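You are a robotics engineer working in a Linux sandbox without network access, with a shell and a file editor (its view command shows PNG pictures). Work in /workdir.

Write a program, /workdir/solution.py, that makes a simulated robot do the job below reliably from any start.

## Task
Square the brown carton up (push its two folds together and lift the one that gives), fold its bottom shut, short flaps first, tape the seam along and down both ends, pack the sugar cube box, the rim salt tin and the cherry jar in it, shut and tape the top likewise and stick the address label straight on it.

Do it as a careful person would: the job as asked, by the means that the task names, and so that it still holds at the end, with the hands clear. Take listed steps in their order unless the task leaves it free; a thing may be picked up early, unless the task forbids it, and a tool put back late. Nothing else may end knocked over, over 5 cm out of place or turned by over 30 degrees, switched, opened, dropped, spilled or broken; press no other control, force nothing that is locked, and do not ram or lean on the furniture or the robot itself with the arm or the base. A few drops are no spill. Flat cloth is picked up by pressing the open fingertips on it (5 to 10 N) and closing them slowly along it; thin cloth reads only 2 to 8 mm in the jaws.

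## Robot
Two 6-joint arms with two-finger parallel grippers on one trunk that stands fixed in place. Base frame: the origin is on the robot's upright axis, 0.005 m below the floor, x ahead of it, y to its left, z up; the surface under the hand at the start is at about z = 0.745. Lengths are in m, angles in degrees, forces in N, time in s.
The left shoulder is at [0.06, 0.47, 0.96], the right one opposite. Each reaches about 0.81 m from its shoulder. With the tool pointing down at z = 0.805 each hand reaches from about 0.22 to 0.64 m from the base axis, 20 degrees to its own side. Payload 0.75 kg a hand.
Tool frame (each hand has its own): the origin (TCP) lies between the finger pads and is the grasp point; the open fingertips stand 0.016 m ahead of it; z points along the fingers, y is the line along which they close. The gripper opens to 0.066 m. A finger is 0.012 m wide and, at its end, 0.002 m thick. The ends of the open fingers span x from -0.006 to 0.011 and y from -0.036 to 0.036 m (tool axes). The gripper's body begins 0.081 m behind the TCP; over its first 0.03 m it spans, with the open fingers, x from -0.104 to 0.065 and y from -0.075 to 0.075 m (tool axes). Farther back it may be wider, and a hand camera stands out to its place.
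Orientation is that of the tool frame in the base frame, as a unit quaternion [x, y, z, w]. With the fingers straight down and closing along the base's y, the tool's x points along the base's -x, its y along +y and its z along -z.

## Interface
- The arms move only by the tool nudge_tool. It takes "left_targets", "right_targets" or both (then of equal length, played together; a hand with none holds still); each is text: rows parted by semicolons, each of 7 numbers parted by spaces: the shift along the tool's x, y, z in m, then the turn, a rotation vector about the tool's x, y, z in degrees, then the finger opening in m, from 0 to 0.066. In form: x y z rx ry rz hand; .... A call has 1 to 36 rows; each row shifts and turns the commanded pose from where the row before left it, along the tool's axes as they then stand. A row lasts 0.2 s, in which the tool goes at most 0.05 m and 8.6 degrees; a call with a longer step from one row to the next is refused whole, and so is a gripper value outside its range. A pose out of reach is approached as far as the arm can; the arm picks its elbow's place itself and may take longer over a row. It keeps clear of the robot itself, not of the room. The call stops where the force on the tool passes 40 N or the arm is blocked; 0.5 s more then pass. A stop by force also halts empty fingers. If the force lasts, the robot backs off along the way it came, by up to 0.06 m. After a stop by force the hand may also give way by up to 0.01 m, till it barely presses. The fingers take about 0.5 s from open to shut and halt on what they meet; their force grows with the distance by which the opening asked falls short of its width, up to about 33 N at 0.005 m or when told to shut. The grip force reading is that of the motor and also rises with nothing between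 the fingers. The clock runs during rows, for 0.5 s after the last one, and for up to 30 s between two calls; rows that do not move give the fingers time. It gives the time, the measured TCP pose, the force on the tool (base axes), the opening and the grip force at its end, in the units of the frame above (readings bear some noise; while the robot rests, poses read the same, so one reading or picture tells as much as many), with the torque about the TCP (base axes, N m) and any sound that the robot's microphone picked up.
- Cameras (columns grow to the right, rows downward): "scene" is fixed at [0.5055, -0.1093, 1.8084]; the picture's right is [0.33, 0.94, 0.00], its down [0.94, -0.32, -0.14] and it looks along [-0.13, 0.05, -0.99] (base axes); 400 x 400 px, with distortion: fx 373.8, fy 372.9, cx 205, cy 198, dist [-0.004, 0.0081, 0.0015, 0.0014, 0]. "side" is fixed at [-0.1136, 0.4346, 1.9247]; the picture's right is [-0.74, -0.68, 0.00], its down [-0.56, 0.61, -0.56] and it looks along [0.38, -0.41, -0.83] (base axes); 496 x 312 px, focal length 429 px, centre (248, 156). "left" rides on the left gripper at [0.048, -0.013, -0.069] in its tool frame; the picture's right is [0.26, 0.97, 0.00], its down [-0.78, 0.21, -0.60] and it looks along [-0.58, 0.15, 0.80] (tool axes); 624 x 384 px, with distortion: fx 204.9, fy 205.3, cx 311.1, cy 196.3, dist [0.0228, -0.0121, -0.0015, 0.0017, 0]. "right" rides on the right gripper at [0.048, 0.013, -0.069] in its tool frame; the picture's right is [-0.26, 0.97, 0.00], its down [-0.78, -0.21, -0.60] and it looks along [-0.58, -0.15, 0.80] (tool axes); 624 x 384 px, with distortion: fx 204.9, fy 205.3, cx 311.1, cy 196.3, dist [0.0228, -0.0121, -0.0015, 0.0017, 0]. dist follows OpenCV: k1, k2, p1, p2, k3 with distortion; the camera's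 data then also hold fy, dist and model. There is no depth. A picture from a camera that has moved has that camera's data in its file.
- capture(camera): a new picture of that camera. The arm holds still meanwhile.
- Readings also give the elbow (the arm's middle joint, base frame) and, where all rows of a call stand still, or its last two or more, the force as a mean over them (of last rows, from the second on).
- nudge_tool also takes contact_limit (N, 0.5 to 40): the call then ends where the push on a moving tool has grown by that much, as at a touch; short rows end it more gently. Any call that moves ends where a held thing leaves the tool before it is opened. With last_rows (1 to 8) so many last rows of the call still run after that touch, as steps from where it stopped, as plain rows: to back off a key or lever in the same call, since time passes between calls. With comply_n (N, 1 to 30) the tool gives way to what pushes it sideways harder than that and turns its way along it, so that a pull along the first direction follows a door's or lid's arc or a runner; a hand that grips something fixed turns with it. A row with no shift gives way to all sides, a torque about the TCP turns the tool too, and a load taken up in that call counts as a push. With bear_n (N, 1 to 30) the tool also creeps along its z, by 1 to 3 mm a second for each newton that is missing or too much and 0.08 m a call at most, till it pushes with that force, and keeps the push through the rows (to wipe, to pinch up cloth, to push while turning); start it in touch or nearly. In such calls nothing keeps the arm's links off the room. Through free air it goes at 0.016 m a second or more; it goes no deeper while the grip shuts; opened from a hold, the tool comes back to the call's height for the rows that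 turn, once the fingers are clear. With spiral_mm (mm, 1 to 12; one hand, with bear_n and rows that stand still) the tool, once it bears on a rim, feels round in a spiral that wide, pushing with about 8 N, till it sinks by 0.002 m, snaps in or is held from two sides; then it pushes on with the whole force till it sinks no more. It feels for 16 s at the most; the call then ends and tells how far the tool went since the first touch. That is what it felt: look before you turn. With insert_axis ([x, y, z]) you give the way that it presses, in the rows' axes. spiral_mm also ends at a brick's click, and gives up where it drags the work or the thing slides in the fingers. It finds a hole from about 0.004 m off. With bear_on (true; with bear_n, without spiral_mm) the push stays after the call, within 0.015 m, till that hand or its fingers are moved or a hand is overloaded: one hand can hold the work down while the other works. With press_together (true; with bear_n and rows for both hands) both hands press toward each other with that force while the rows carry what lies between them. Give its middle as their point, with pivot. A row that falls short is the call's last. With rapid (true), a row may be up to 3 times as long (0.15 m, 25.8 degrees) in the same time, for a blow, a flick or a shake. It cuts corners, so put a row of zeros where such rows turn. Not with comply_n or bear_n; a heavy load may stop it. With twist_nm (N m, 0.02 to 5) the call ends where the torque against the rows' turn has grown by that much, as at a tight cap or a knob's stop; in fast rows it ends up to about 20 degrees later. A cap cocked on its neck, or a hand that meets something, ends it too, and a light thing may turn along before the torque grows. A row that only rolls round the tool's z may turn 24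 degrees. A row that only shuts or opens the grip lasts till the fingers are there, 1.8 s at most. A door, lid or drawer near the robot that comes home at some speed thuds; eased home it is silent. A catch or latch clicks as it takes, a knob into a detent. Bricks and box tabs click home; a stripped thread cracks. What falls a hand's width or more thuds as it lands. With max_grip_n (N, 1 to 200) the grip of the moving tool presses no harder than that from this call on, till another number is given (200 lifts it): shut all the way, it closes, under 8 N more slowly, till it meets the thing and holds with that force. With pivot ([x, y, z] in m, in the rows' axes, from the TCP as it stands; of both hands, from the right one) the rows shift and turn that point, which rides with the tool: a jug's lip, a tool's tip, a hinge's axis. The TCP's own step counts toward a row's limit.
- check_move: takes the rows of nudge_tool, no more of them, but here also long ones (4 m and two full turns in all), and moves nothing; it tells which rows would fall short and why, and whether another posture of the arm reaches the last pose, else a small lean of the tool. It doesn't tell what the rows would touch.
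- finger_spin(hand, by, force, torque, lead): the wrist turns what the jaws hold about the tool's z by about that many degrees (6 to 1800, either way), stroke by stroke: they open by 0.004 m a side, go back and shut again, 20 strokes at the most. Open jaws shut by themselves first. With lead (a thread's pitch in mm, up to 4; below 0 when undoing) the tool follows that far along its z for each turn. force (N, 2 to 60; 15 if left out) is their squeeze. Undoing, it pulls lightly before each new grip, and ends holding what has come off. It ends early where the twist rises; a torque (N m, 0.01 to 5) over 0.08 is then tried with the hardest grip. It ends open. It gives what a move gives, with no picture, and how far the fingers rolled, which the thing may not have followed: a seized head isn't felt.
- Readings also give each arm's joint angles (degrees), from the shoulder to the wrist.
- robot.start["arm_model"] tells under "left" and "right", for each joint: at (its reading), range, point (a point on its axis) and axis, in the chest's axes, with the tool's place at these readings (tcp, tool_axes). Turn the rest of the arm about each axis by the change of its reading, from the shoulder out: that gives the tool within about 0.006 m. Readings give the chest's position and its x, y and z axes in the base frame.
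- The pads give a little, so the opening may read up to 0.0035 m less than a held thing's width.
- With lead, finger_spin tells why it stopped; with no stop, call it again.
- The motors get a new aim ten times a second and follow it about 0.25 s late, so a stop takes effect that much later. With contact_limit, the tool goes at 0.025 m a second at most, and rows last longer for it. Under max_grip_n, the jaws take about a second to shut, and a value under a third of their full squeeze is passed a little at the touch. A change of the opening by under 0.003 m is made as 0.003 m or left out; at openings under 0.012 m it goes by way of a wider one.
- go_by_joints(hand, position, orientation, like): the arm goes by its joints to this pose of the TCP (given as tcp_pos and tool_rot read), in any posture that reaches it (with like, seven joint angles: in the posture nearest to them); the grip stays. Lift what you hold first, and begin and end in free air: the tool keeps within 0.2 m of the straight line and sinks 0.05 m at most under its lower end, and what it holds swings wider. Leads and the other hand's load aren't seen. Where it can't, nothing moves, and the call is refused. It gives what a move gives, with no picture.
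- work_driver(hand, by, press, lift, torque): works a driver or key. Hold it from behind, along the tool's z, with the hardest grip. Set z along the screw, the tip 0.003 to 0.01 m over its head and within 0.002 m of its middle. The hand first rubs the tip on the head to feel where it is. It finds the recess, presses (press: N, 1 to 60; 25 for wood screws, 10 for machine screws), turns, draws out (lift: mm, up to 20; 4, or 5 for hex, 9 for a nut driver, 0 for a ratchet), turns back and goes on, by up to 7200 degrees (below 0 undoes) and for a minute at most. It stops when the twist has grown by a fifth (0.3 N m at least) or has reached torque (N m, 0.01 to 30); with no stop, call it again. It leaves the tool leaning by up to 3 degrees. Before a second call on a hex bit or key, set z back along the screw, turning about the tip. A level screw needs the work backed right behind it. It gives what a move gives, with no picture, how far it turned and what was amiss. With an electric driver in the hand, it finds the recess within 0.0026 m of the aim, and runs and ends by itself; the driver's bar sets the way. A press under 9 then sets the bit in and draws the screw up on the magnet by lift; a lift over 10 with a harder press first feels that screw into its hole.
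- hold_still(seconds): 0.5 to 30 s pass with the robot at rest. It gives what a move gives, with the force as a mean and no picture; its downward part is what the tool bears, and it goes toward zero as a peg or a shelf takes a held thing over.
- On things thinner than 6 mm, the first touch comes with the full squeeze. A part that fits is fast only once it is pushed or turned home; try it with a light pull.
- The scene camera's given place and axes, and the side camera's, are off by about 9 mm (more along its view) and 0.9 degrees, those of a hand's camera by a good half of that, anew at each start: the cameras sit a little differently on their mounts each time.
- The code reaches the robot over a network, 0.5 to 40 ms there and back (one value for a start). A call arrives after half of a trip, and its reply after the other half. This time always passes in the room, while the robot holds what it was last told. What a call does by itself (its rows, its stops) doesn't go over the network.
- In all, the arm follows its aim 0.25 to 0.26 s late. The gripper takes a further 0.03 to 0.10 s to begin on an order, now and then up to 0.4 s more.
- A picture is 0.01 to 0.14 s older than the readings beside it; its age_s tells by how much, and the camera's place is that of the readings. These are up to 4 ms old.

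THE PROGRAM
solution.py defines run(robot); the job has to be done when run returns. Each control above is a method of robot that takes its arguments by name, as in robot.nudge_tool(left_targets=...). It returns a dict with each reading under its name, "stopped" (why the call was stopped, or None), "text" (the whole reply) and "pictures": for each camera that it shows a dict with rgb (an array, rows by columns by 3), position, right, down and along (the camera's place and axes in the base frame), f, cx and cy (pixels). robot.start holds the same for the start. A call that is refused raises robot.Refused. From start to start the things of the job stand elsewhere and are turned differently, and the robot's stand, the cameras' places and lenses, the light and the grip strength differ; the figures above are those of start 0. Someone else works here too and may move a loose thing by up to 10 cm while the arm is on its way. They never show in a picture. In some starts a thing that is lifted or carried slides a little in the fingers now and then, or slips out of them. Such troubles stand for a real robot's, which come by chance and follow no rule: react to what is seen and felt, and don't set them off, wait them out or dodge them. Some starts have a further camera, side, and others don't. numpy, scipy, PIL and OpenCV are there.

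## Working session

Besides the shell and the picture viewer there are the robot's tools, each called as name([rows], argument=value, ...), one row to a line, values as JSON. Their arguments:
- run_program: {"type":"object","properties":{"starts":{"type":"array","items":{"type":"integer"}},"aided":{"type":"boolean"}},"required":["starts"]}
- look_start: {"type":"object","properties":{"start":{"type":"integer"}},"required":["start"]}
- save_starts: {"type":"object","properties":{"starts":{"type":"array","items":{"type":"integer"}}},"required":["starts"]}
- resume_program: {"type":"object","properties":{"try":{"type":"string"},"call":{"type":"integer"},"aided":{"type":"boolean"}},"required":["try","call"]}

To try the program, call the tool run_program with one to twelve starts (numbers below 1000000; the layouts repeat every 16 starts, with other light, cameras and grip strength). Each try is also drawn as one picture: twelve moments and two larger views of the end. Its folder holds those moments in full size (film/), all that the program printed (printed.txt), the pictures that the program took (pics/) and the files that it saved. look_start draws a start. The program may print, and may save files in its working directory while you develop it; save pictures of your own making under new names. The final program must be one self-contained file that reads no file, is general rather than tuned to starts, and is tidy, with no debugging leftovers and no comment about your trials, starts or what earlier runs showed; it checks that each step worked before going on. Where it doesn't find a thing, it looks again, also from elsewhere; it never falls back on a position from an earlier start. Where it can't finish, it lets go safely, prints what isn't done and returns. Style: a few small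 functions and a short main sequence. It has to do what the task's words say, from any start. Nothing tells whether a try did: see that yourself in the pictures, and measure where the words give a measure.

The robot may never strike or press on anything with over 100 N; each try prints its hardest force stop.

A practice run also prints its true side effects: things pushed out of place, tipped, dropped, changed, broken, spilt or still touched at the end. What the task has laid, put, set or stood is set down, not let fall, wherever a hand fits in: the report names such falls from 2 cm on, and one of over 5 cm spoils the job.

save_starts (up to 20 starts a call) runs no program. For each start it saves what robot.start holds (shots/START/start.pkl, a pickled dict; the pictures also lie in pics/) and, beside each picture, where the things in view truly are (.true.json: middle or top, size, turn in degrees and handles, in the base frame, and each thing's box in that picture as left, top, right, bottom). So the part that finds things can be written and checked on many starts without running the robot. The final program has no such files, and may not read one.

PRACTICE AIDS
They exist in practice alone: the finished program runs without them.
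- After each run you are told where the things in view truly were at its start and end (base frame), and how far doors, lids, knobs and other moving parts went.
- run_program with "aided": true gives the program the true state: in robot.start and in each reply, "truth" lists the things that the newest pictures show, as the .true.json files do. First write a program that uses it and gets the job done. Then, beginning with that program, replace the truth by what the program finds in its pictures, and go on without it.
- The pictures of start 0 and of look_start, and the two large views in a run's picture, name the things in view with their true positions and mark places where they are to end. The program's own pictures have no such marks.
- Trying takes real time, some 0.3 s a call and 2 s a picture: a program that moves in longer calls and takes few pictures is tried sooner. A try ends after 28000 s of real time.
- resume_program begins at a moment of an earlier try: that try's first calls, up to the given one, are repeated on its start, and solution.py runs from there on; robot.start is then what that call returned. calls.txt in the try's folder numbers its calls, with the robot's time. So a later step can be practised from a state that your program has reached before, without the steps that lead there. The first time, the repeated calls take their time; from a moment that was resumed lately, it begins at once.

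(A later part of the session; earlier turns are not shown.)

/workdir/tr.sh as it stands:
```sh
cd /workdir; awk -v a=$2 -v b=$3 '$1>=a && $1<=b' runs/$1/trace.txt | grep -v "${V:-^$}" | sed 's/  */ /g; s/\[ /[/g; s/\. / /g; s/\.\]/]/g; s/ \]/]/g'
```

```bash
cd /workdir; cat src/60_pack.py src/70_label.py src/90_main.py; cat dev/hooks.py dev/rr.py
```

```text
# ---------------------------------------------------------------- the goods

SLOTS = {"sugar": (0.001, [(0, 76), (180, 76)]),
         "tin": (-0.081, [(0, 115), (180, 53)]),
         "jar": (0.082, [(180, 115), (0, 53)])}


def grasp_of(good, yaw, dip):
    return tips(0.013 * heading(yaw, dip) * (1, 1, 0) + (good.boxes[0, 1, 2] / 2 - 0.007) * Z, yaw, dip)


def bearings(good):
    """The directions from which a good fits between the fingers."""
    return range(0, 360, 30 if good.round else 180)


def reach_good(rig, arm, good, yaw, dip, hold, route, opening=OPEN):
    """Looks at a good from close by, in a posture that suits a route, and goes on to a hold on it."""
    arm.grip = OPEN
    rig.park(rig.arms[arm is rig.left])
    rig.enter({arm: [good.pose @ tips(0.12 * Z - 0.04 * heading(yaw), yaw, min(dip, 90)), good.pose @ hold, *route]})
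    rig.confirm(arm, good)
    arm.grip = opening
    rig.move({arm: [good.pose @ hold @ shift(z=-0.055), good.pose @ hold]})


def drag_good(rig, good, end, side, yaw, dip):
    """Slides a good over the table under the fingertips."""
    arm, (reach, _, height) = rig.arms[side], good.boxes[0, 1]
    poses, hold = [between(good.pose, end, share) for share in (0.25, 0.5, 0.75, 1)], tips(height * Z, yaw, dip)
    rig.fill(np.vstack([apply(pose, good.points) for pose in poses]))
    route = [pose @ hold for pose in poses]
    reach_good(rig, arm, good, yaw, dip, hold, route, 2 * reach - 0.03)
    rig.bear(arm, 6)
    rig.move({arm: route}, step=0.007, degrees=3)
    rig.bear(arm, 0)
    rig.move({arm: [shift(z=0.07) @ arm.aim]}, step=0.015)


def move_good(rig, good, end, side, yaw, dip, height=0.085):
    """Picks a good up, carries it at some height and sets it down."""
    arm, grasp, (length, width, _) = rig.arms[side], grasp_of(good, yaw, dip), 2 * good.boxes[0, 1]
    rig.stand([end[:3, 3]])

    def route():
        inward = 0.2 * (height - 0.085) * unit((arm.shoulder - good.pose[:3, 3]) * (1, 1, 0))
        poses = shift(z=0.085) @ good.pose, shift(*inward + height * Z) @ good.pose, shift(z=height) @ end, end
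        return [pose @ grasp for pose in poses]

    reach_good(rig, arm, good, yaw, dip, grasp, route())
    rig.settle(arm)
    rig.jaws(arm, width - 0.014, 14)
    arm.taken = arm.q
    centres = grid(np.array([0, -0.5, 0.5]) * (length - width), [0], [0.025])
    arm.load = 0.1, np.c_[apply(inverse(grasp), centres), [0.02] * 3]
    for pose in route():
        rig.holds(arm, width - 0.008, width + 0.006, good.name)
        rig.move({arm: [pose]}, step=0.012, degrees=4)
    arm.load = NO_LOAD
    rig.jaws(arm, width + 0.01)
    rig.move({arm: [shift(z=height) @ arm.aim]}, step=0.015)


def remove(rig, motion, *option):
    motion(rig, *option)


def removals(thing, end):
    """The motions, each with its option, that might take a loose thing to another place on the table."""
    if thing.name == "tape gun":
        return [(shove_gun, thing, end, *slant) for slant in ((90, 0), (90, 180), (60, 180))]
    turns, end = (0, -40, 40) if thing.round else (0, 180), alike(end, thing.pose)
    lifts = [(move_good, thing, end @ turn(Z, by), side, yaw, dip)
             for dip, yaw, side, by in itertools.product((90, 75, 62), bearings(thing), (0, 1), turns)]
    return lifts + [(drag_good, thing, end, side, yaw + 90, dip)
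                    for dip, yaw, side in itertools.product((90, 83), bearings(thing), (0, 1))]


def move_away(cell, thing, near, check, least=-0.004):
    """Moves a loose thing to the place nearest to a pose at which it passes a rehearsed check.

    A good is kept within the left hand's reach if that can be done."""
    def move_it_away(rig, end):
        if thing.name != "tape gun":
            rig.leave(max(0.67 - np.hypot(*(end[:2, 3] - cell.left.shoulder[:2])), least + 0.001))
        rig.fill(apply(end, thing.points))
        rig.stand([end[:3, 3]])
        check(rig, thing.at(end))
        rig.also(remove, removals(thing, end))

    ends = around(near, span(0.21, 0.03), span(0.12, 0.03), [0] if thing.round else (0, -30, 30))
    end, = choose(cell, move_it_away, zip(ends), cell.besides(thing), least)
    _, _, turned, *_ = perform(cell, remove, removals(thing, end), cell.besides(thing), least)
    thing.pose = end if thing.round else turned
    for arm in cell.arms:
        if not arm.push.any():
            cell.park(arm)


def free(cell, thing, motion, options):
    """Slides a loose thing to where a motion can take it, unless it can as it lies."""
    if not possible(cell, motion, options(thing), cell.besides(thing), 0.003):
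        move_away(cell, thing, thing.pose, lambda rig, moved: rig.also(motion, options(moved)))


def make_room(cell, motion, options):
    """Chooses an option for a motion of the carton. If all are cramped, loose things are moved out of the way."""
    options, loose = list(options), [cell.things[name] for name in ("gun", *SLOTS) if name in cell.things]
    option = possible(cell, motion, options, cell.besides(cell.carton), 0.003)
    while not option:
        option = choose(cell, motion, options, cell.besides(cell.carton, *loose))
        least = min(0.005, rehearse(cell, motion, [option], [])[1] - 0.002)
        try:
            for thing in loose:
                if not possible(cell, motion, [option], [thing], least):
                    move_away(cell, thing, thing.pose,
                              lambda rig, moved: rehearse(cell, motion, [option], [moved.grown()], least))
        except Cramped:
            loose.remove(thing)
            option = None
    return option


def pack(cell, name, least):
    """Puts a good in its place on the carton's floor."""
    carton, good, (x, leanings) = cell.carton, cell.things[name], SLOTS[name]
    walls = Thing("walls", None, [np.sort(np.array(box) * (side, side, 1), 0) for side in (-1, 1) for box in (
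        [(0.122, -WIDE, 0), (LONG, WIDE, 0.196)], [(-LONG, 0.087, 0), (LONG, WIDE, 0.2)])], None).at(carton.pose)
    things = [*cell.besides(good, carton), walls]

    def ways(good):
        return [(good, carton.pose @ place(x, 0, 0.009, facing - yaw), side, yaw, dip, 0.23)
                for (facing, dip), side, yaw in itertools.product(leanings, (1, 0), bearings(good))]

    if not possible(cell, move_good, ways(good), things, least):
        handy = place(0.3, 0.03, good.pose[2, 3], 0 if good.round else 90)
        move_away(cell, good, handy, lambda rig, moved: rig.also(move_good, ways(moved), things), least)
    perform(cell, move_good, ways(good), things)
    del cell.things[name]
    cell.locate(carton)


def pack_one(cell):
    """Packs the next good that can be got at. If none can, the carton is slid aside, and then the good itself."""
    def lifts(good):
        return itertools.product([good], [good.pose], (0, 1), bearings(good), (90, 75, 62))

    def stand_aside(rig, carton):
        require(carton.pose[1, 3] < -0.235, "the carton is near the goods")

    names = [name for name in SLOTS if name in cell.things]
    for (stage, least), name in itertools.product(enumerate((0.004, 0.004, 0.001, -0.004)), names):
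        with contextlib.suppress(Cramped):
            if stage == 1:
                bring_carton(cell, ACROSS, stand_aside)
            if stage > 1:
                free(cell, cell.things[name], move_good, lifts)
            return pack(cell, name, least)
    require(not names, "there is no room to take a good")


# ---------------------------------------------------------------- the label

LABEL = shift(-0.01, 0.04, SHUT)
LABELLED = [(*border(-0.067, 0.047, 0.002, 0.078, SHUT, 0.006), -WARM, 0.2)] * 2


def stick_label(rig, feeder, carton, roll):
    """Peels the label off its feeder with the left hand, and dabs it down on the carton with the right."""
    left, right = rig.arms
    pinch, spot = tips([-0.04, 0, 0.073], 0, 20, roll), carton.frame @ LABEL
    lay = [spot @ tips([x, 0, z], 0, 20, roll) for x, z in ((-0.02, 0.1), (-0.02, 0.055), (-0.034, 0.03), (-0.039, 0.012))]

    def dab(x):
        press = spot @ tips([x, 0, 0], 180, 80)
        rig.move({right: [shift(z=0.015) @ right.aim, shift(z=0.015) @ press, press]}, step=0.008)
        rig.bear(right, 8)
        rig.bear(right, 0)

    left.grip, right.grip = OPEN, 0.04
    rig.enter({left: [feeder.pose @ tips([-0.06, 0, 0.19], 0, 55, roll)]})
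    rig.confirm(left, feeder)
    left.grip = 0.024
    approach = [feeder.pose @ shift(z=z) @ pinch @ shift(z=-back) for z, back in ((0.03, 0.05), (0, 0.04), (0, 0))]
    rig.enter({left: approach + lay}, feeder.pose[2, 3] + 0.24)
    for pose in approach[1:]:
        rig.move({left: [pose]}, step=0.008)
        rig.avoid(left, carton)
    rig.jaws(left, 0)
    peel = (0, 0.015), (-0.02, 0.03), (-0.03, 0.08), (-0.03, 0.14)
    rig.move({left: [feeder.pose @ shift(x, 0, z) @ pinch for x, z in peel]}, step=0.006)
    rig.enter({right: [spot @ tips([x, 0, z], 180, 80) for x, z in ((0.09, 0.06), (0.047, 0), (-0.05, 0))]})
    rig.move({left: lay[:1]}, step=0.02)
    rig.move({left: lay[1:]}, step=0.006)
    for x in (0.047, 0.033, 0.019):
        dab(x)
    rig.jaws(left, 0.012)
    rig.move({left: [spot @ tips([x, 0, z], 0, 20, roll) for x, z in ((-0.08, 0.014), (-0.16, 0.05))]}, step=0.007)
    for x in (0.005, -0.009, -0.023, -0.037, -0.051):
        dab(x)
    rig.rise(left, right)


def label(cell):
    def ways(carton):
        return [(feeder, carton, roll) for roll in (90, -90)]

    def room_to_label(rig, carton):
        rig.also(stick_label, ways(carton), [thing for thing in rig.things if thing is not feeder])

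    feeder = cell.things["feeder"]
    if not cell.shows(LABELLED):
        carton = bring_carton(cell, ASLANT, room_to_label)
        perform(cell, stick_label, ways(carton), cell.besides(feeder, carton))
        cell.locate(carton)
        require(cell.shows(LABELLED), "the label is not in its place")


# ---------------------------------------------------------------- the job

JOB = [("square the carton up", square_up),
       ("fold its bottom shut", stand_on_end, crease, place_for_taping, shut),
       ("tape the bottom", tape),
       ("pack the goods", turn_upright, pack_one, pack_one, pack_one),
       ("fold the top shut", crease, place_for_taping, shut),
       ("tape the top", tape),
       ("stick the label on", label),
       ("put the tape gun back", return_gun)]


def attempt(cell, step):
    """Tries a step up to five times, letting go and looking again in between. If room was short, it makes do with less."""
    cell.daring = 0.0
    for _ in range(4):
        try:
            return step(cell)
        except Failed as trouble:
            cell.daring += 0.002 * isinstance(trouble, Cramped)
        arms = [cell.right] if step is tape else cell.arms[::-1]
        cell.let_go(*arms)
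        require(all(arm.load is NO_LOAD for arm in arms), "a hand cannot set its load down")
        cell.locate(cell.carton, arms=arms)
    step(cell)


def run(robot):
    cell, remaining = Cell(robot), list(JOB)
    try:
        survey(cell)
        while remaining:
            for step in remaining[0][1:]:
                attempt(cell, step)
            remaining.pop(0)
    except (Failed, robot.Refused) as trouble:
        print("Stopped because %s. Not done: %s." % (trouble, ", ".join(words for words, *_ in remaining)))
    cell.let_go(cell.right, cell.left)

# ================= DEV HOOKS
import pickle, os, sys, traceback, time, builtins
np.set_printoptions(precision=3, suppress=True, linewidth=220)
REAL='/runs/' in os.getcwd()
def print(*a,**k):
    if REAL:
        with open('log.txt','a') as f: builtins.print(*a,**k,file=f)
    else: builtins.print(*a,**k)
class Spy:
    def __init__(s, robot): s.r=robot; s.start=robot.start; s.Refused=robot.Refused; s.n=0; s.H=[]; s.T={}; s.seen(robot.start); s.t=0
    def seen(s,o):
        for t in o.get('truth') or []: s.T[t['name']]=dict(t,n=s.n)
    def __getattr__(s,name):
        f=getattr(s.r,name)
        def call(**kw):
            try: o=f(**kw)
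            except s.Refused as e: s.refused=getattr(s.__dict__,'refused',0)+1; raise
            s.n+=1; s.seen(o); s.H+=['%d:'%s.n+l[7:11] for l in o['text'].split('\n') if l.startswith('heard')]; s.t=o.get('time_s',s.t)
            ex=[l for l in o['text'].split('\n') if not l.startswith(('left_','right_','chest','time_s','taken','left joints','right joints','stops so','stopped in','heard: rip','heard: snap'))]
            if ex or o['stopped']: print('  #%d'%s.n,name,o['stopped'],' | '.join(ex)[:260])
            return o
        return call
def wrap(d,p=360.): return (d+p/2)%p-p/2
def fmt(o):
    if isinstance(o,Thing): return o.name.split()[-1]+fmt(o.pose)
    if isinstance(o,np.ndarray) and o.shape==(4,4): return '(%.3f %.3f %.0f)'%(o[0,3],o[1,3],yaw_of(o))
    if isinstance(o,(tuple,list)): return '['+' '.join(map(fmt,o))+']'
    return '%.3g'%o if isinstance(o,(float,np.floating)) else getattr(o,'__name__',str(o))
def show(rig,*arms,tag=''):
    for a in arms: print('#%d %s %s at'%(rig.robot.n,tag,a.side[0]),a.pose[:3,3],'err',((a.pose-a.aim)[:3,3]*1e3).round(1),'w %.4f'%a.width)
_possible=possible
def possible(cell,motion,options,things,least):
    t=time.time(); o=_possible(cell,motion,options,things,least)
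    if o: r=Rehearsal(cell,things,-1); motion(r,*o)
    print(' ?%s %.0fs'%(motion.__name__,time.time()-t),*([fmt(o).replace('carton',''),why(cell,motion,o,things) if 'why' in globals() else 'room %.0f'%(r.room*1e3)] if o else ['no']),end=';'); return o
_choose=choose
def choose(cell,motion,options,things,*a):
    t=time.time(); o=_choose(cell,motion,options,things,*a); r=Rehearsal(cell,things,-1); motion(r,*o)
    print(' plan %s %.0fs room %.0f'%(motion.__name__,time.time()-t,r.room*1e3),fmt(o)); return o
def true_frame(T,age=99999,now=0):
    g=lambda n:(lambda t:t if t and now-t['n']<age else None)(T.get('brown carton '+n if n else 'brown carton'))
    th=[g(n)['now'] for n in('left wall','right wall') if g(n)]+[180-g(n)['now'] for n in ['back wall'] if g(n)]; th=np.radians(th[0]) if th else np.pi/2
    w=np.array([np.cos(th),np.sin(th),0]); n=np.array([np.sin(th),-np.cos(th),0])
    M={'front':(-.085*w-.002*Y,-Y,.0555),'back':(.085*w+.002*Y,Y,.0555),'left':(-.12*X-.002*n,-n,.0515),'right':(.12*X+.002*n,n,.0515)}; a=[];b=[]
    for k,(p,o,h) in M.items():
        t=g('' if k=='front' else k+' wall')
        if t: a.append(p); b.append(t['centre'])
        for e,s in(('bottom',1),('top',-1)):
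            t=g('%s %s flap'%(k,e))
            if t: a.append(p+s*h*Z); b.append(t['pivot'])
    if len(a)<3: return None,0,''
    a,b=np.array(a),np.array(b); R_=Rotation.align_vectors(b-b.mean(0),a-a.mean(0))[0].as_matrix(); K=shift(*(b.mean(0)-R_@a.mean(0))); K[:3,:3]=R_
    fl=' | '.join(' '.join('%d'%g('%s %s flap'%(k,e))['now'] if g('%s %s flap'%(k,e)) else '?' for k in('left','right','front','back')) for e in('bottom','top'))
    return K,np.degrees(th),fl
def report(cell,tag,age=4):
    r=cell.robot; K,th,fl=true_frame(r.T,age,r.n); c=cell.carton; txt=''
    if K is not None:
        if isinstance(c,Carton):
            E=inverse(c.pose)@K; d=E[:3,3]-c.stance[:3,3]; txt='err %s yaw %.1f roll %.0f tilt %.1f'%((d*1e3).round(),yaw_of(E),np.degrees(np.arctan2(E[2,1],E[2,2])),np.degrees(E[2,0]))
        else:
            t=r.T['brown carton']; txt='err %s yaw %.1f'%(((apply(inverse(c.pose),t['centre'])-[0,0,.002])*1e3).round(),t['yaw']+90-yaw_of(c.pose))
        txt+=' th %.0f fl %s'%(th,fl)
    print('#%d'%r.n,tag,txt,*r.H); r.H=[]
def fingers(cell,tag,*arms):
    if not(REAL and isinstance(cell,Cell)): return
    r=cell.robot; r.capture(camera='side' if 'side' in CAMS else 'scene'); K,th,fl=true_frame(r.T,1,r.n)
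    if K is None: return print(tag,'unseen')
    E=inverse(cell.carton.pose)@K
    print('#%d'%r.n,tag,'roll %.0f th %.0f'%(np.degrees(np.arctan2(E[2,1],E[2,2])),th),*['%s%s f%.0f'%(a.side[0],(apply(inverse(K)@a.pose,[(0,s*a.width/2,.016) for s in ((-1,1) if a.width>.005 else [0])])*1e3).round().ravel(),np.linalg.norm(a.force)) for a in arms],'lag %.0f'%(1e3*sum(abs((a.aim-a.pose)[:3,3]@K[:3,0]) for a in arms)))
def truth_locate(cell,*shapes,**k):
    if not REAL: cell.carton=shapes[0]; return shapes[0]
    r=cell.robot; r.capture(camera='side' if 'side' in CAMS else 'scene'); K,th,fl=true_frame(r.T,1,r.n); c=min(shapes,key=lambda s:abs(abs(K[2,2])-abs(s.stance[2,2])))
    c.pose=place(*K[:2,3],c.pose[2,3],yaw_of(K)); cell.carton=c; report(cell,'TL',1); return c
def peek(cell,tag='',*arms):
    if REAL and isinstance(cell,Cell):
        cell.robot.capture(camera='side' if 'side' in CAMS else 'scene'); report(cell,'  '+tag+' '+' '.join(a.side[0]+str((((inverse(cell.carton.pose)@a.pose)-(inverse(cell.carton.pose)@a.aim))[:3,3]*1e3).round()) for a in arms),1)
_play=Rig.play
def play(s,paths,**o):
    def tr():
        if REAL:
            with open('trace.txt','a') as f: builtins.print(s.robot.n,[x.name for x in traceback.extract_stack() if x.name not in('play','tr','move','<module>')][-1][:12],*['%s%s e%s f%s w%.1f'%(a.side[0],(a.pose[:3,3]*1e3).round().astype(int),((a.pose-a.aim)[:3,3]*1e3).round(1),a.force.round().astype(int),a.width*1e3) for a in s.arms if a in paths or np.abs(a.pose-a.aim)[:3,3].max()>.004],file=f)
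            with open('joints.pkl','ab') as f: pickle.dump([(s.robot.n,a.side,a.goal,a.reading,a.drift,a.force,a.offset,a.load[0],a.push) for a in paths],f)
    try: _play(s,paths,**o)
    finally: tr()
Rig.play=play
_touch=Cell.touch_table
def touch_table(s,a): z=a.shoulder[2]; _touch(s,a); print('  touch %s %.1f'%(a.side[0],(z-a.shoulder[2])*1e3),end='')
Cell.touch_table=touch_table
CAMS=[]; HITS=[]
_fit=fit_carton
def fit_carton(v,c): o=_fit(v,c); HITS.append(int(o[2])); return o
_locate=Cell.locate
def locate(cell,*shapes,**k):
    HITS.clear(); was=shapes[0].pose
    try: return _locate(cell,*shapes,**k)
    finally: save(cell,'loc%d'%cell.robot.n,0); report(cell,'LOC %s moved %s skew %.0f hits %s'%(fmt(cell.carton.pose),fmt(inverse(was)@cell.carton.pose),getattr(cell.carton,'skew',0),HITS))
Cell.locate=locate
_shows=Cell.shows
def shows(s,m): o=_shows(s,m); print('  shows %.2f'%search.score); return o
Cell.shows=shows
_search=search
def search(*a): o=_search(*a); search.score=o[1]; return o
_spot=Thing.spot
TRUE={'flat carton':('brown carton',90),'label feeder':('address label',90),'tape gun':('red tape gun',0),'leaflet':('leaflet',90)}
def spot(s,views,near,reach,*a):
    ok=_spot(s,views,near,reach,*a); n,dy=TRUE.get(s.name,(s.name,0)); t=SPY[0].T.get(n) if SPY else None
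    print('  spot',s.name.split()[-1],'%.2f'%search.score,fmt(s.pose) if ok else 'NO',*([((s.pose[:2,3]-t['centre'][:2])*1e3).round(),'%.0f'%wrap(yaw_of(s.pose)-t['yaw']-dy) if len(s.yaws)>1 else ''] if t and ok else []),end=';' if reach>.21 else '\n'); return ok
Thing.spot=spot; SPY=[]
_look=Camera.look
def look(s,robot):
    rgb=robot.capture(camera=s.name)['pictures'][s.name]['rgb']; v=View(s,rgb)
    if REAL:
        with open('views.pkl','ab') as f: pickle.dump((robot.n,s.name,v.reading,v.pose,cv2.imencode('.png',rgb)[1]),f)
    return v
Camera.look=look
class _P(pickle.Pickler):
    def persistent_id(s,o): return o.__name__ if isinstance(o,type) and o in (Cell,Arm,Camera,Thing,Carton) else 'robot' if isinstance(o,(Spy,View)) else None
class _U(pickle.Unpickler):
    def persistent_load(s,n): return globals().get(n)
def save(cell,name,say=1):
    if REAL: _P(open(name+'.pkl','wb')).dump((cell.robot.n,list(CAMS),cell))
    if REAL and say: print('SAVED',name,'@',cell.robot.n,'t %.0f real %.0f'%(cell.robot.t,time.time()-T0))
def load(path,robot=None):
    n,cams,cell=_U(open('/workdir/runs/'+path+'.pkl','rb')).load(); CAMS[:]=cams; cell.robot=robot
    if robot: robot.n=n
    c=cell.carton; cell.views=[]; cell.daring=0
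    for a in cell.arms:
        if not a.load[0]: a.load=NO_LOAD
    if isinstance(c,Carton): cell.carton=Carton(c.pose,c.roll,*c.ends); cell.carton.skew=c.skew
    k=int(path.split('start')[1].split('/')[0]); TB=pickle.load(open('/workdir/dev/tables.pkl','rb'))
    if int(path[:3])<116: cell.table=TB.get(k,TB[k%16])
    fresh={t.name:t for t in known_things().values()}
    for t in cell.besides():
        if t.name in fresh: t.marks,t.boxes,t.yaws,t.round=fresh[t.name].marks,fresh[t.name].boxes,fresh[t.name].yaws,fresh[t.name].round
    return cell
T0=time.time()
def steps(robot,path,*todo):
    cell=begin(robot,path)
    try:
        for f in todo: f(cell); save(cell,'%s%d'%(f.__name__.strip('<>'),cell.robot.n))
    except Failed as e: print('FAILED',e,[f.name for f in traceback.extract_tb(e.__traceback__)][1:]); peek(cell); save(cell,'fail')
def begin(robot,path=None):
    spy=Spy(robot); SPY[:]=[spy]
    if path: return load(path,spy)
    CAMS[:]=list(robot.start['pictures']); return Cell(spy)
def probe(cell,tag,a):
    if not REAL: return False
    I=inverse(cell.carton.pose); e=I[:3,:3]@(a.pose-a.aim)[:3,3]
    peek(cell,'%s F%s rot%s'%(tag,(I[:3,:3]@a.force).round(),np.degrees(rotvec(I@a.pose@inverse(I@a.aim))).round()),a); return np.linalg.norm(e)>.012
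def gun_true(cell,tag=''):
    if not(REAL and isinstance(cell,Cell)): return
    r=cell.robot
    for cam in ['side']*('side' in CAMS)+['scene','right']:
        r.capture(camera=cam); t=r.T.get('red tape gun')
        if t and t['n']==r.n: break
    else: return print('gun unseen')
    I=GUN_GRASP@inverse(cell.right.pose); a=apply(I,t['centre']); d=a-apply(I,t['handles'][0])
    S=GUN_GRASP@cell.right.held; print('#%d gun'%r.n,tag,'believed',(apply(S,(0,0,.029))*1e3).round(),'%.1f'%np.degrees(np.arcsin(S[2,0])),'true',(a*1e3).round(),'in %.1f out %.1f w %.1f'%(np.degrees(np.arctan2(d[1],np.hypot(d[0],d[2])))-11.2,np.degrees(np.arctan2(d[2],d[0])),cell.right.width*1e3))
def good_true(cell,tag,good,pose):
    if not(REAL and isinstance(cell,Cell)): return
    r=cell.robot
    for cam in ['side']*('side' in CAMS)+['right','left','scene']:
        r.capture(camera=cam); t=r.T.get(good.name)
        if t and t['n']==r.n: return print('#%d'%r.n,tag,good.name[-3:],((apply(inverse(pose),t['centre'])-good.boxes[0].mean(0))*1e3).round(),'yaw %.0f'%wrap(t['yaw']-yaw_of(pose)),'w',*['%.1f'%(a.width*1e3) for a in cell.arms],*r.H)
        if not r.T: return
    print(tag,'unseen')
_move=Rig.move
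def move(s,routes,*a,**k):
    _move(s,routes,*a,**k)
    if REAL and isinstance(s,Cell):
        fr=sys._getframe(1); n=fr.f_code.co_name
        if n in('reach','open_flat'*(fr.f_locals.get('angle',116) in (76,92,116) or 'ALL' in globals()),'bend_past_square','press_front_flap','run_tape') or n=='crease_short_flaps' and routes is fr.f_locals['folding']: peek(s,n[:6],*routes)
        if n=='carry' and len(routes[s.left])>1: fingers(s,'carried',*s.arms)
Rig.move=move
_feel=Cell.feel
def feel(s,steps,*a):
    o=_feel(s,steps,*a)
    if sys._getframe(1).f_code.co_name=='carry': fingers(s,'felt',*s.arms)
    return o
Cell.feel=feel
def _after(name,g):
    f=globals()[name]
    def h(*a): o=f(*a); g(*a); return o
    h.__name__=name; globals()[name]=h
_after('check_gun',gun_true); _after('move_good',lambda r,g,e,*_:good_true(r,'left',g,e)); _after('drag_good',lambda r,g,e,*_:good_true(r,'dragged',g,e))
def _logged(f):
    def g(cell):
        try: f(cell)
        except Failed as e:
            print('\nFAILED',e,[x.name for x in traceback.extract_tb(e.__traceback__)][1:]); peek(cell); save(cell,'fail%d'%cell.robot.n); raise
        save(cell,'%s%d'%(f.__name__,cell.robot.n))
    return g
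_names={f.__name__ for _,*fs in JOB for f in fs}|{'survey'}
for _n in _names: globals()[_n]=_logged(globals()[_n])
JOB=[(w,*[globals()[f.__name__] for f in fs]) for w,*fs in JOB]
_run=run
def run(robot):
    spy=Spy(robot); SPY[:]=[spy]; CAMS[:]=list(robot.start['pictures']); _run(spy)
```

```bash
cd /workdir; cat dev/off.py; cat g.sh b.sh lg.sh fl.sh e.sh
```

```text
import os; os.environ["OMP_NUM_THREADS"]="1"; os.environ["OPENBLAS_NUM_THREADS"]="1"
import sys,pickle,glob
for f in sorted(glob.glob('/workdir/src/*.py'))+['/workdir/dev/hooks.py']: exec(compile(open(f).read(),f,'exec'))
sys.path.insert(0,'/workdir')
from montage import montage
class _R:
    Refused=KeyError; n=0; T={}; H=[]
    def __init__(s,k=4): s.start=pickle.load(open('/workdir/shots/%d/start.pkl'%k,'rb'))
WORLD=pickle.load(open('/workdir/dev/world.pkl','rb'))
class Dry(Cell):
    def play(s,paths,**o):
        worst=1
        for i in range(max(map(len,paths.values()))):
            B=[]
            for a in s.arms:
                q=paths[a][min(i,len(paths[a])-1)] if a in paths else a.q; P=a.chain(q)[1]
                B.append(np.r_[a.balls(q),np.c_[np.linspace(P[3],P[2],8)[5:],[.035]*3],np.c_[np.linspace(P[0],P[2],6),[.035]*6]])
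            worst=min(worst,(np.linalg.norm(B[0][:,None,:3]-B[1][:,:3],axis=2)-B[0][:,3:]-B[1][:,3]).min())
        if worst<.012: print('!ARMS %s %.0f'%([(x.name,x.lineno) for x in traceback.extract_stack() if x.name not in('play','move','<module>','rise','swing','enter','bear','jaws')][-1],worst*1e3),end='; ')
        for a,p in paths.items(): Dry.land(s,a,p[-1])
    def trace(s,routes,step,degrees):
        P=super().trace(routes,step,degrees)
        for a,p in P.items():
            q=np.degrees([a.q]+p); m=np.abs(q[:,4]).min()
            if m<3.5 and np.ptp(q[:,3])+50*(q[0,4]*q[-1,4]<0)>40: print('!SING %s %s q4 %d/%d/%d q3 %d/%d'%([(x.name,x.lineno) for x in traceback.extract_stack() if x.name not in('trace','move','<module>','bear','feel')][-1],a.side[0],q[0,4],m,q[-1,4],q[0,3],q[-1,3]),end='; ')
        return P
    def look(s,*a): return []
    def shows(s,m): return 'not cell.shows' not in traceback.extract_stack()[-2].line
    def land(s,a,q): a.goal=a.reading=q-a.offset
    def jump(s,a,q): s.land(a,q); return True
    def wait(s): pass
    def confirm(s,*a): pass
    def find(s,t,v,near,r,arms): s.watch(arms,near,.36)
    def holds(s,*a): pass
    feel=Rehearsal.feel; touch_table=Rehearsal.touch_table
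    def locate(s,*shapes,arms=None):
        s.watch(arms or s.arms,apply(shapes[0].pose,.06*Z),0.37); s.carton=shapes[0]
        if s.rng: s.carton.pose=s.carton.pose@place(*s.rng.normal(0,.003,2),0,s.rng.normal(0,1.5))
        return s.carton
    rng=None
def dry(k):
    seed,k=divmod(k,100); c=Dry(_R(k%16)); c.rng=seed and np.random.default_rng(seed*100+k); J=(lambda:place(*c.rng.normal(0,.004,2),0,0)) if seed else lambda:np.eye(4); G=J(); flat=c.carton; flat.pose=G@WORLD[k]['flat']
    for n,t in c.things.items(): t.pose=G@WORLD[k][n]
    c.table=pickle.load(open('/workdir/dev/tables.pkl','rb'))[k]; c.gun_home=c.things['gun'].pose
    return c
def views_of(run,cell,ns=None):
    f=open('/workdir/runs/%s/views.pkl'%run,'rb'); out=[]; cams={c.name:c for c in cell.cameras.values()}
    while True:
        try: n,name,reading,pose,png=pickle.load(f)
        except EOFError: return out
        if ns is None or n in ns:
            rgb=cv2.imdecode(png,1); v=View(cams[name],rgb); v.rgb,v.reading,v.n=rgb,reading,n; v.pose=pose; out.append(v)
def rectify(v,T,xr,yr,res=.001):
    xs=np.arange(*xr,res); ys=np.arange(*yr,res)[::-1]; G=np.stack(np.meshgrid(xs,ys),-1); uv=v.project(apply(T,np.dstack([G,0*G[...,0]]))).astype(np.float32)
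    im=cv2.remap(v.rgb[...,::-1].copy(),uv[...,0],uv[...,1],cv2.INTER_CUBIC)
    for x in np.arange(np.ceil(xr[0]/.02),xr[1]/.02):
        for y in np.arange(np.ceil(yr[0]/.02),yr[1]/.02): cv2.drawMarker(im,(int(round((x*.02-xr[0])/res)),int(round((ys[0]-y*.02)/res))),(255,0,0),cv2.MARKER_CROSS,11 if x==y==0 else 3)
    return im
def cropat(v,p,r,size=120,pts=None):
    u=v.project(np.array([p]))[0]; k=r*v.camera.focal[0]/np.linalg.norm(p-v.pose[:3,3])*(1+.5*np.sum(((u-v.camera.centre)/v.camera.focal)**2)); s=size/2/k
    M=np.array([[s,0,size/2-s*u[0]],[0,s,size/2-s*u[1]]]); im=cv2.warpAffine(v.rgb[...,::-1].copy(),M,(size,size),flags=cv2.INTER_CUBIC)
    if pts is not None:
        for q in v.project(pts): cv2.circle(im,tuple((M@np.r_[q,1]).round().clip(-999,999).astype(int)),1,(255,0,0),-1)
    return im
class Top:
    def __init__(s,k=240,txt=''):
        s.k=k; s.im=np.full((int(k*.95),int(k*1.3),3),255,np.uint8); s.poly(np.array([[0,-.65,0],[.18,-.65,0],[.18,.65,0],[0,.65,0]]),(150,150,150))
        for x in np.arange(0,1,.1):
            for y in np.arange(-.8,.5,.1): cv2.circle(s.im,tuple(s.px(np.array([[x,y]]))[0]),int(abs(y)<.01),(120,120,120),-1)
        for y in (-.47,.47): cv2.circle(s.im,tuple(s.px(np.array([[.06,y]]))[0]),4,(0,0,0),-1)
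        cv2.putText(s.im,txt,(2,12),0,.45,(0,0,0)); cv2.rectangle(s.im,(0,0),s.im.shape[1::-1],(0,0,0))
    def px(s,p): return np.c_[(.48-p[:,1])*s.k,(.95-p[:,0])*s.k].round().astype(np.int32)
    def poly(s,p,c): cv2.polylines(s.im,[cv2.convexHull(s.px(p))],True,c,1,cv2.LINE_AA)
    def things(s,th):
        for k,t in th.items():
            for b in t.boxes if t.pose is not None else []: s.poly(apply(t.pose,grid(*b.T)),dict(flat=(30,90,160),sugar=(200,0,200),tin=(0,150,0),jar=(0,170,220),gun=(0,0,220)).get(k,(60,60,60)))
        return s
def why(cell,motion,option,things):
    names=['base']+[t.name.split()[-1] for t in things for b in t.boxes]; worst={}
    class W(Rehearsal):
        def leave(s,room): s.k=getattr(s,'k','joint'); worst[s.k]=min(worst.get(s.k,1),room); s.k='joint'
        def avoid(s,*a): s.k='avoid'; super().avoid(*a)
        def stand(s,p): s.k='table'; super().stand(p)
        def also(s,m,*a): s.k=m.__name__; super().also(m,*a)
        def fill(s,points,radii=0.):
            out=np.abs(points@s.frames[:,:3,:3].transpose(0,2,1)+s.frames[:,None,:3,3])-s.halves; d=np.linalg.norm(np.maximum(out,0),axis=2)+np.minimum(out.max(2),0)-radii
            for n,row in zip(names,d): j=row.argmin(); s.k=n+('/r%d'%(radii[j]*1e3) if np.ndim(radii) else '/box'); s.leave(row[j])
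    try: motion(W(cell,things,-1),*option)
    except Failed as e: worst[str(e)]=-1
    return ' '.join('%s=%d'%(k,v*1e3) for k,v in sorted(worst.items(),key=lambda kv:kv[1]) if v<.011)
def choose(cell,motion,options,things,*a):
    t=time.time(); options,o2=itertools.tee(options)
    try: o=_choose(cell,motion,options,things,*a)
    except Failed: o=next(o2); print('NO',motion.__name__,fmt(o),why(cell,motion,o,things)); raise
    print('%s %.0fs'%(motion.__name__,time.time()-t),fmt(o).replace('carton',''),why(cell,motion,o,things),end='; '); return o

def survey_of(run):
    k=int(run.split('start')[1]); c=Cell(_R(k))
    if run[:3]=='056':
        ds,T=pickle.load(open('/workdir/runs/%s/views.pkl'%run,'rb')); cams={a and a.side:k for a,k in c.cameras.items()}; vs=[]
        for d in ds: v=View(cams[d['arm']],d['rgb']); v.rgb=d['rgb']; v.reading=d.get('reading'); v.settle(); vs.append(v)
        return c,vs
    vs=views_of(run,c,range(38)); [v.settle() for v in vs]; return c,vs
def dryload(path):
    c=load(path,_R()); c.__class__=Dry; c.look=lambda *a:[]; return c
def upto(k,n,quiet=True):
    import io
    c=dry(k); fs=[f for _,*g in JOB for f in g]
    with contextlib.redirect_stdout(io.StringIO()):
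        for f in fs[:n]: f(c)
    return c
# g.sh path 'step,step' [extra code]
cd /workdir; printf '%b\ndef go(c):\n    for f in (%s,): f(c)\ndef run(robot): steps(robot,"%s",%s)\n' "$3" "$2" "$1" "$2" > dev/rg.py; if [ -n "$DRY" ]; then sh d.sh rg $1; else sh b.sh rg; fi
cd /workdir; cat src/*.py dev/hooks.py dev/$1.py > solution.py; python3 -m py_compile solution.py && echo built
# lg.sh RUN from to : log between call numbers
cd /workdir; python3 - "$@" <<'P'
import sys,re,glob,os
r=glob.glob('runs/'+sys.argv[1].replace('_','_start'))[0]; a=int(sys.argv[2]) if len(sys.argv)>2 else 0; b=int(sys.argv[3]) if len(sys.argv)>3 else 99999; n=0
for l in open(r+'/log.txt'):
    m=re.search(r'(?:#|@ )(\d+)',l)
    if m: n=int(m[1])
    if not a<=n<=b or (os.environ.get('G') and not re.search(os.environ['G'],l)): continue
    l=re.sub(r' +',' ',l.strip()); l=re.sub(r'\b0\.','.',l).replace('[ ','[').replace('. ',' ').replace('.]',']').replace('carton(','(')
    l=re.sub(r'SAVED (\S+) @ \d+ (t \d+).*',r'=\1 \2',l); l=re.sub(r' \d+:(rip|snap)\S*','',l)
    if l: print(l[:int(os.environ.get('W',230))])
P
# fl.sh RUN : failures per start
cd /workdir; for D in runs/$1_start*; do echo -n "${D##*start}: "; grep -o "FAILED.*\|SAVED [a-z_]*[0-9]*\|Stopped because[^.]*\|#[0-9]* nudge_tool.\{20\}\|#[0-9]* go_by.\{30\}" $D/log.txt | sed "s/SAVED //; s/nudge_tool //; s/'//g; s/perform, //; s/choose, //g; s/place_for_taping/pl/; s/stand_on_end/st/; s/turn_upright/up/; s/square_up/sq/; s/survey37//; s/crease/cr/; s/pack_all/pk/" | tr '\n' ' ' | cut -c1-${W:-700}; echo; done
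cd /workdir; (echo "exec(open('/workdir/dev/ed.py').read())"; cat) | python3 -
```

```bash
cd /workdir; W=260 sh lg.sh 135_249 30 175 | head -60; sh tr.sh 135_start249 85 125
```

```text
spot carton .81 (.323 -.196 -1) [23 -18] 1; spot box .92 (.401 .030 -36) [ 2] 0; spot tin .86 (.374 .241 0) [2 2] ; spot jar .84 (.400 .154 0) [1 2] ; spot feeder .87 (.540 .049 -0) [2 1] 0; spot gun .88 (.368 -.636 -11) [ 3] -1; spot leaflet .79 (.748 -.269 -
#46 LOC (.299 -.177 -1) moved (-.001 .001 0) skew 0 hits [180] err [1 -1 -1] yaw -.7 th 2 fl 0 ? 0 0 | 0 0 0 0
?open_flat 1s no; ?open_the_carton 1s [(.380 -.180 5) .06] room 11; plan slide_flat 0s room 15 [(.299 -.177 -1) (.380 -.180 5) .009 0 77 0]
touch l .5 touch r -.0#87 LOC (.377 -.179 6) moved (-.003 .002 1) skew 0 hits [262] err [-1 1 -1] yaw .1 th 2 fl 0 ? 0 0 | 0 ? 0 0
?open_flat 0s [(.377 -.179 6) 0 .06] room 13; touch l -.2 touch r .4#109 reach r[- -11 1] err [-2 13 -1] yaw .1 th 2 fl 0 ? 0 0 | 0 ? 0 0
#111 reach r[4 -8 3] err [-1 16 -1] yaw .1 th 29 fl 0 0 0 0 | 0 ? 0 0
#113 open_f l[6 3 3] r[3 -4 3] err [-8 11 -1] yaw 1.1 th 49 fl 0 ? 0 0 | 0 ? 0 0
#118 open_f l[2 7 -10] r[8 -20 2] err [-8 -23 10] yaw -2.9 th 82 fl 10 ? 0 0 | 0 ? 3 0
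#120 nudge_tool stopped in row 3 (right hand): the force on the tool passed its limit at 40 N (the readings are from after the stop); the commanded pose is now the measured one
#127 open_f l[4 5 -9] r[1 -7 -5] err [28 -70 9] yaw -4.9 th 122 fl 7 ? 1 -2 | 0 0 2 0
#131 open_f l[-  -1] r[2 4 5] err [50 -68 -1] yaw -.9 th 119 fl 3 ? 1 -1 | 0 0 1 0
#135 bend_p l[-1 - ] err [51 -70 -1] yaw .1 th 121 fl 3 ? 1 -1 | 0 0 1 0
#137 bend_p r[6 -4 14] err [52 -68 ] yaw .1 th 135 fl 3 0 1 -1 | ? 0 1 0
#139 bend_p r[-1 1 -1] err [40 -141 12] yaw 1.1 th 110 fl 3 0 1 -1 | ? 0 1 0
#148 LOC (.474 -.317 -102) moved (.097 .082 -18) skew 17 hits [190, 102] err [1 -1 -6] yaw .2 roll 90 tilt -.1 th 70 fl 3 0 1 0 | ? 0 ? 0
FAILED the carton did not open ['square_up', 'require']
#149 err [1 -1 -6] yaw .2 roll 90 tilt -.1 th 70 fl 3 0 1 0 | ? 0 ? 0
=fail149 t 215
#166 LOC (.475 -.318 -102) moved (.001 .001 0) skew 18 hits [168] err [ -2 -6] yaw .2 roll 90 tilt -.1 th 70 fl 3 0 1 0 | 0 0 ? 0
#175 LOC (.477 -.304 -103) moved (-.014 -.001 -0) skew 10 hits [134] err [14 -1 -6] yaw .7 roll 90 tilt -.1 th 70 fl 3 0 1 0 | 0 0 ? 0
?open_flat 0s no; ?open_the_carton 12s no;
FAILED there is no room to open the carton ['square_up', 'lay_out', 'make_room', 'choose', 'choose', 'rehearse']
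88 rise l[284 12 1161] e[-1.4 -0.4 0.8] f[-1 2 -11] w29.9 r[220 -326 1159] e[-0.8 -1 -1.4] f[0 4 -4] w65.9
89 swing l[358 -33 1159] e[-0.3 1.1 -0.9] f[-11 16 -10] w29.9
90 swing r[426 -476 1155] e[2.5 0.3 -4.8] f[-2 2 7] w65.9
91 descend l[363 -42 795] e[-0.1 -0.7 2.9] f[-14 21 2] w29.9 r[441 -478 799] e[4.2 -0.3 1.8] f[-11 2 2] w65.9
92 meet_folds l[364 -41 775] e[0.6 1 0.3] f[1 -2 4] w29.9 r[437 -478 777] e[0.2 -0.7 -1.5] f[2 0 7] w65.9
93 feel l[364 -41 773] e[0.8 0.7 0.8] f[2 -3 4] w29.9
94 feel l[364 -41 770] e[0.7 1 0.2] f[1 -2 4] w29.9
95 feel l[364 -41 768] e[0.7 0.6 0.8] f[3 -4 4] w29.9
96 feel l[363 -40 763] e[0.3 1.4 -1.3] f[2 -4 5] w29.9
97 feel l[364 -41 764] e[0.7 0.8 1.2] f[2 -2 6] w29.9
98 feel l[364 -41 764] e[0.7 0.8 3.6] f[-2 4 8] w30.2
99 feel l[364 -41 764] e[0.7 0.8 5.9] f[-4 5 10] w30.2
100 feel r[436 -478 774] e[-0.8 -0.5 -2.2] f[3 0 7] w65.9
101 feel r[436 -478 773] e[-0.8 -0.6 -1.9] f[3 1 6] w65.9
102 feel r[436 -478 772] e[-1.3 -0.7 -1.5] f[2 -1 7] w65.9
103 feel r[436 -478 771] e[-1.3 -0.7 -0.8] f[2 0 7] w65.9
104 feel r[435 -478 769] e[-2 -0.6 -1.2] f[0 1 7] w65.9
105 feel r[435 -478 770] e[-1.6 -0.7 0.4] f[-1 0 12] w65.9
106 feel r[435 -478 770] e[-1.6 -0.5 1.9] f[-2 0 17] w65.9
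107 meet_folds r[435 -464 773] e[-0 -0.3 0.7] f[13 -2 -8] w65.9
108 reach l[371 -38 764] e[6.9 3.4 0.1] f[-1 9 13] w29.9 r[434 -454 774] e[1 -10.9 1.3] f[14 -13 -9] w65.9
110 reach l[375 -33 763] e[11.1 8.1 -0.4] f[1 10 14] w29.9 r[432 -421 851] e[5 -7.5 3] f[2 -7 -10] w65.9
112 open_flat l[359 -39 770] e[5.3 3.3 2.8] f[10 -15 -4] w29.5 r[407 -372 893] e[3.9 -4 3.2] f[1 -5 -6] w65.9
114 open_flat l[356 -45 773] e[3.5 2.6 2.1] f[-9 24 8] w29.9 r[400 -365 901] e[3.3 -3.5 3.3] f[1 -5 -8] w65.9
115 open_flat l[358 -55 783] e[2.2 4.2 0.6] f[8 -16 -4] w29.9 r[394 -347 919] e[2.9 -3.6 2.2] f[2 -4 -8] w65.9
116 open_flat l[360 -63 792] e[1.6 5.5 -4.7] f[8 -15 -7] w29.9 r[393 -331 930] e[3.5 -6.4 1.4] f[4 -7 -9] w65.9
117 open_flat l[361 -68 802] e[1.5 7.2 -10.1] f[6 -5 -7] w29.9 r[397 -326 936] e[9.7 -19 1.7] f[8 -16 -6] w66.2
119 open_flat l[357 -69 806] e[-3.6 10.5 -21.6] f[5 -2 -13] w29.9 r[402 -315 941] e[22.1 -34.9 4] f[12 -31 2] w66.2
```

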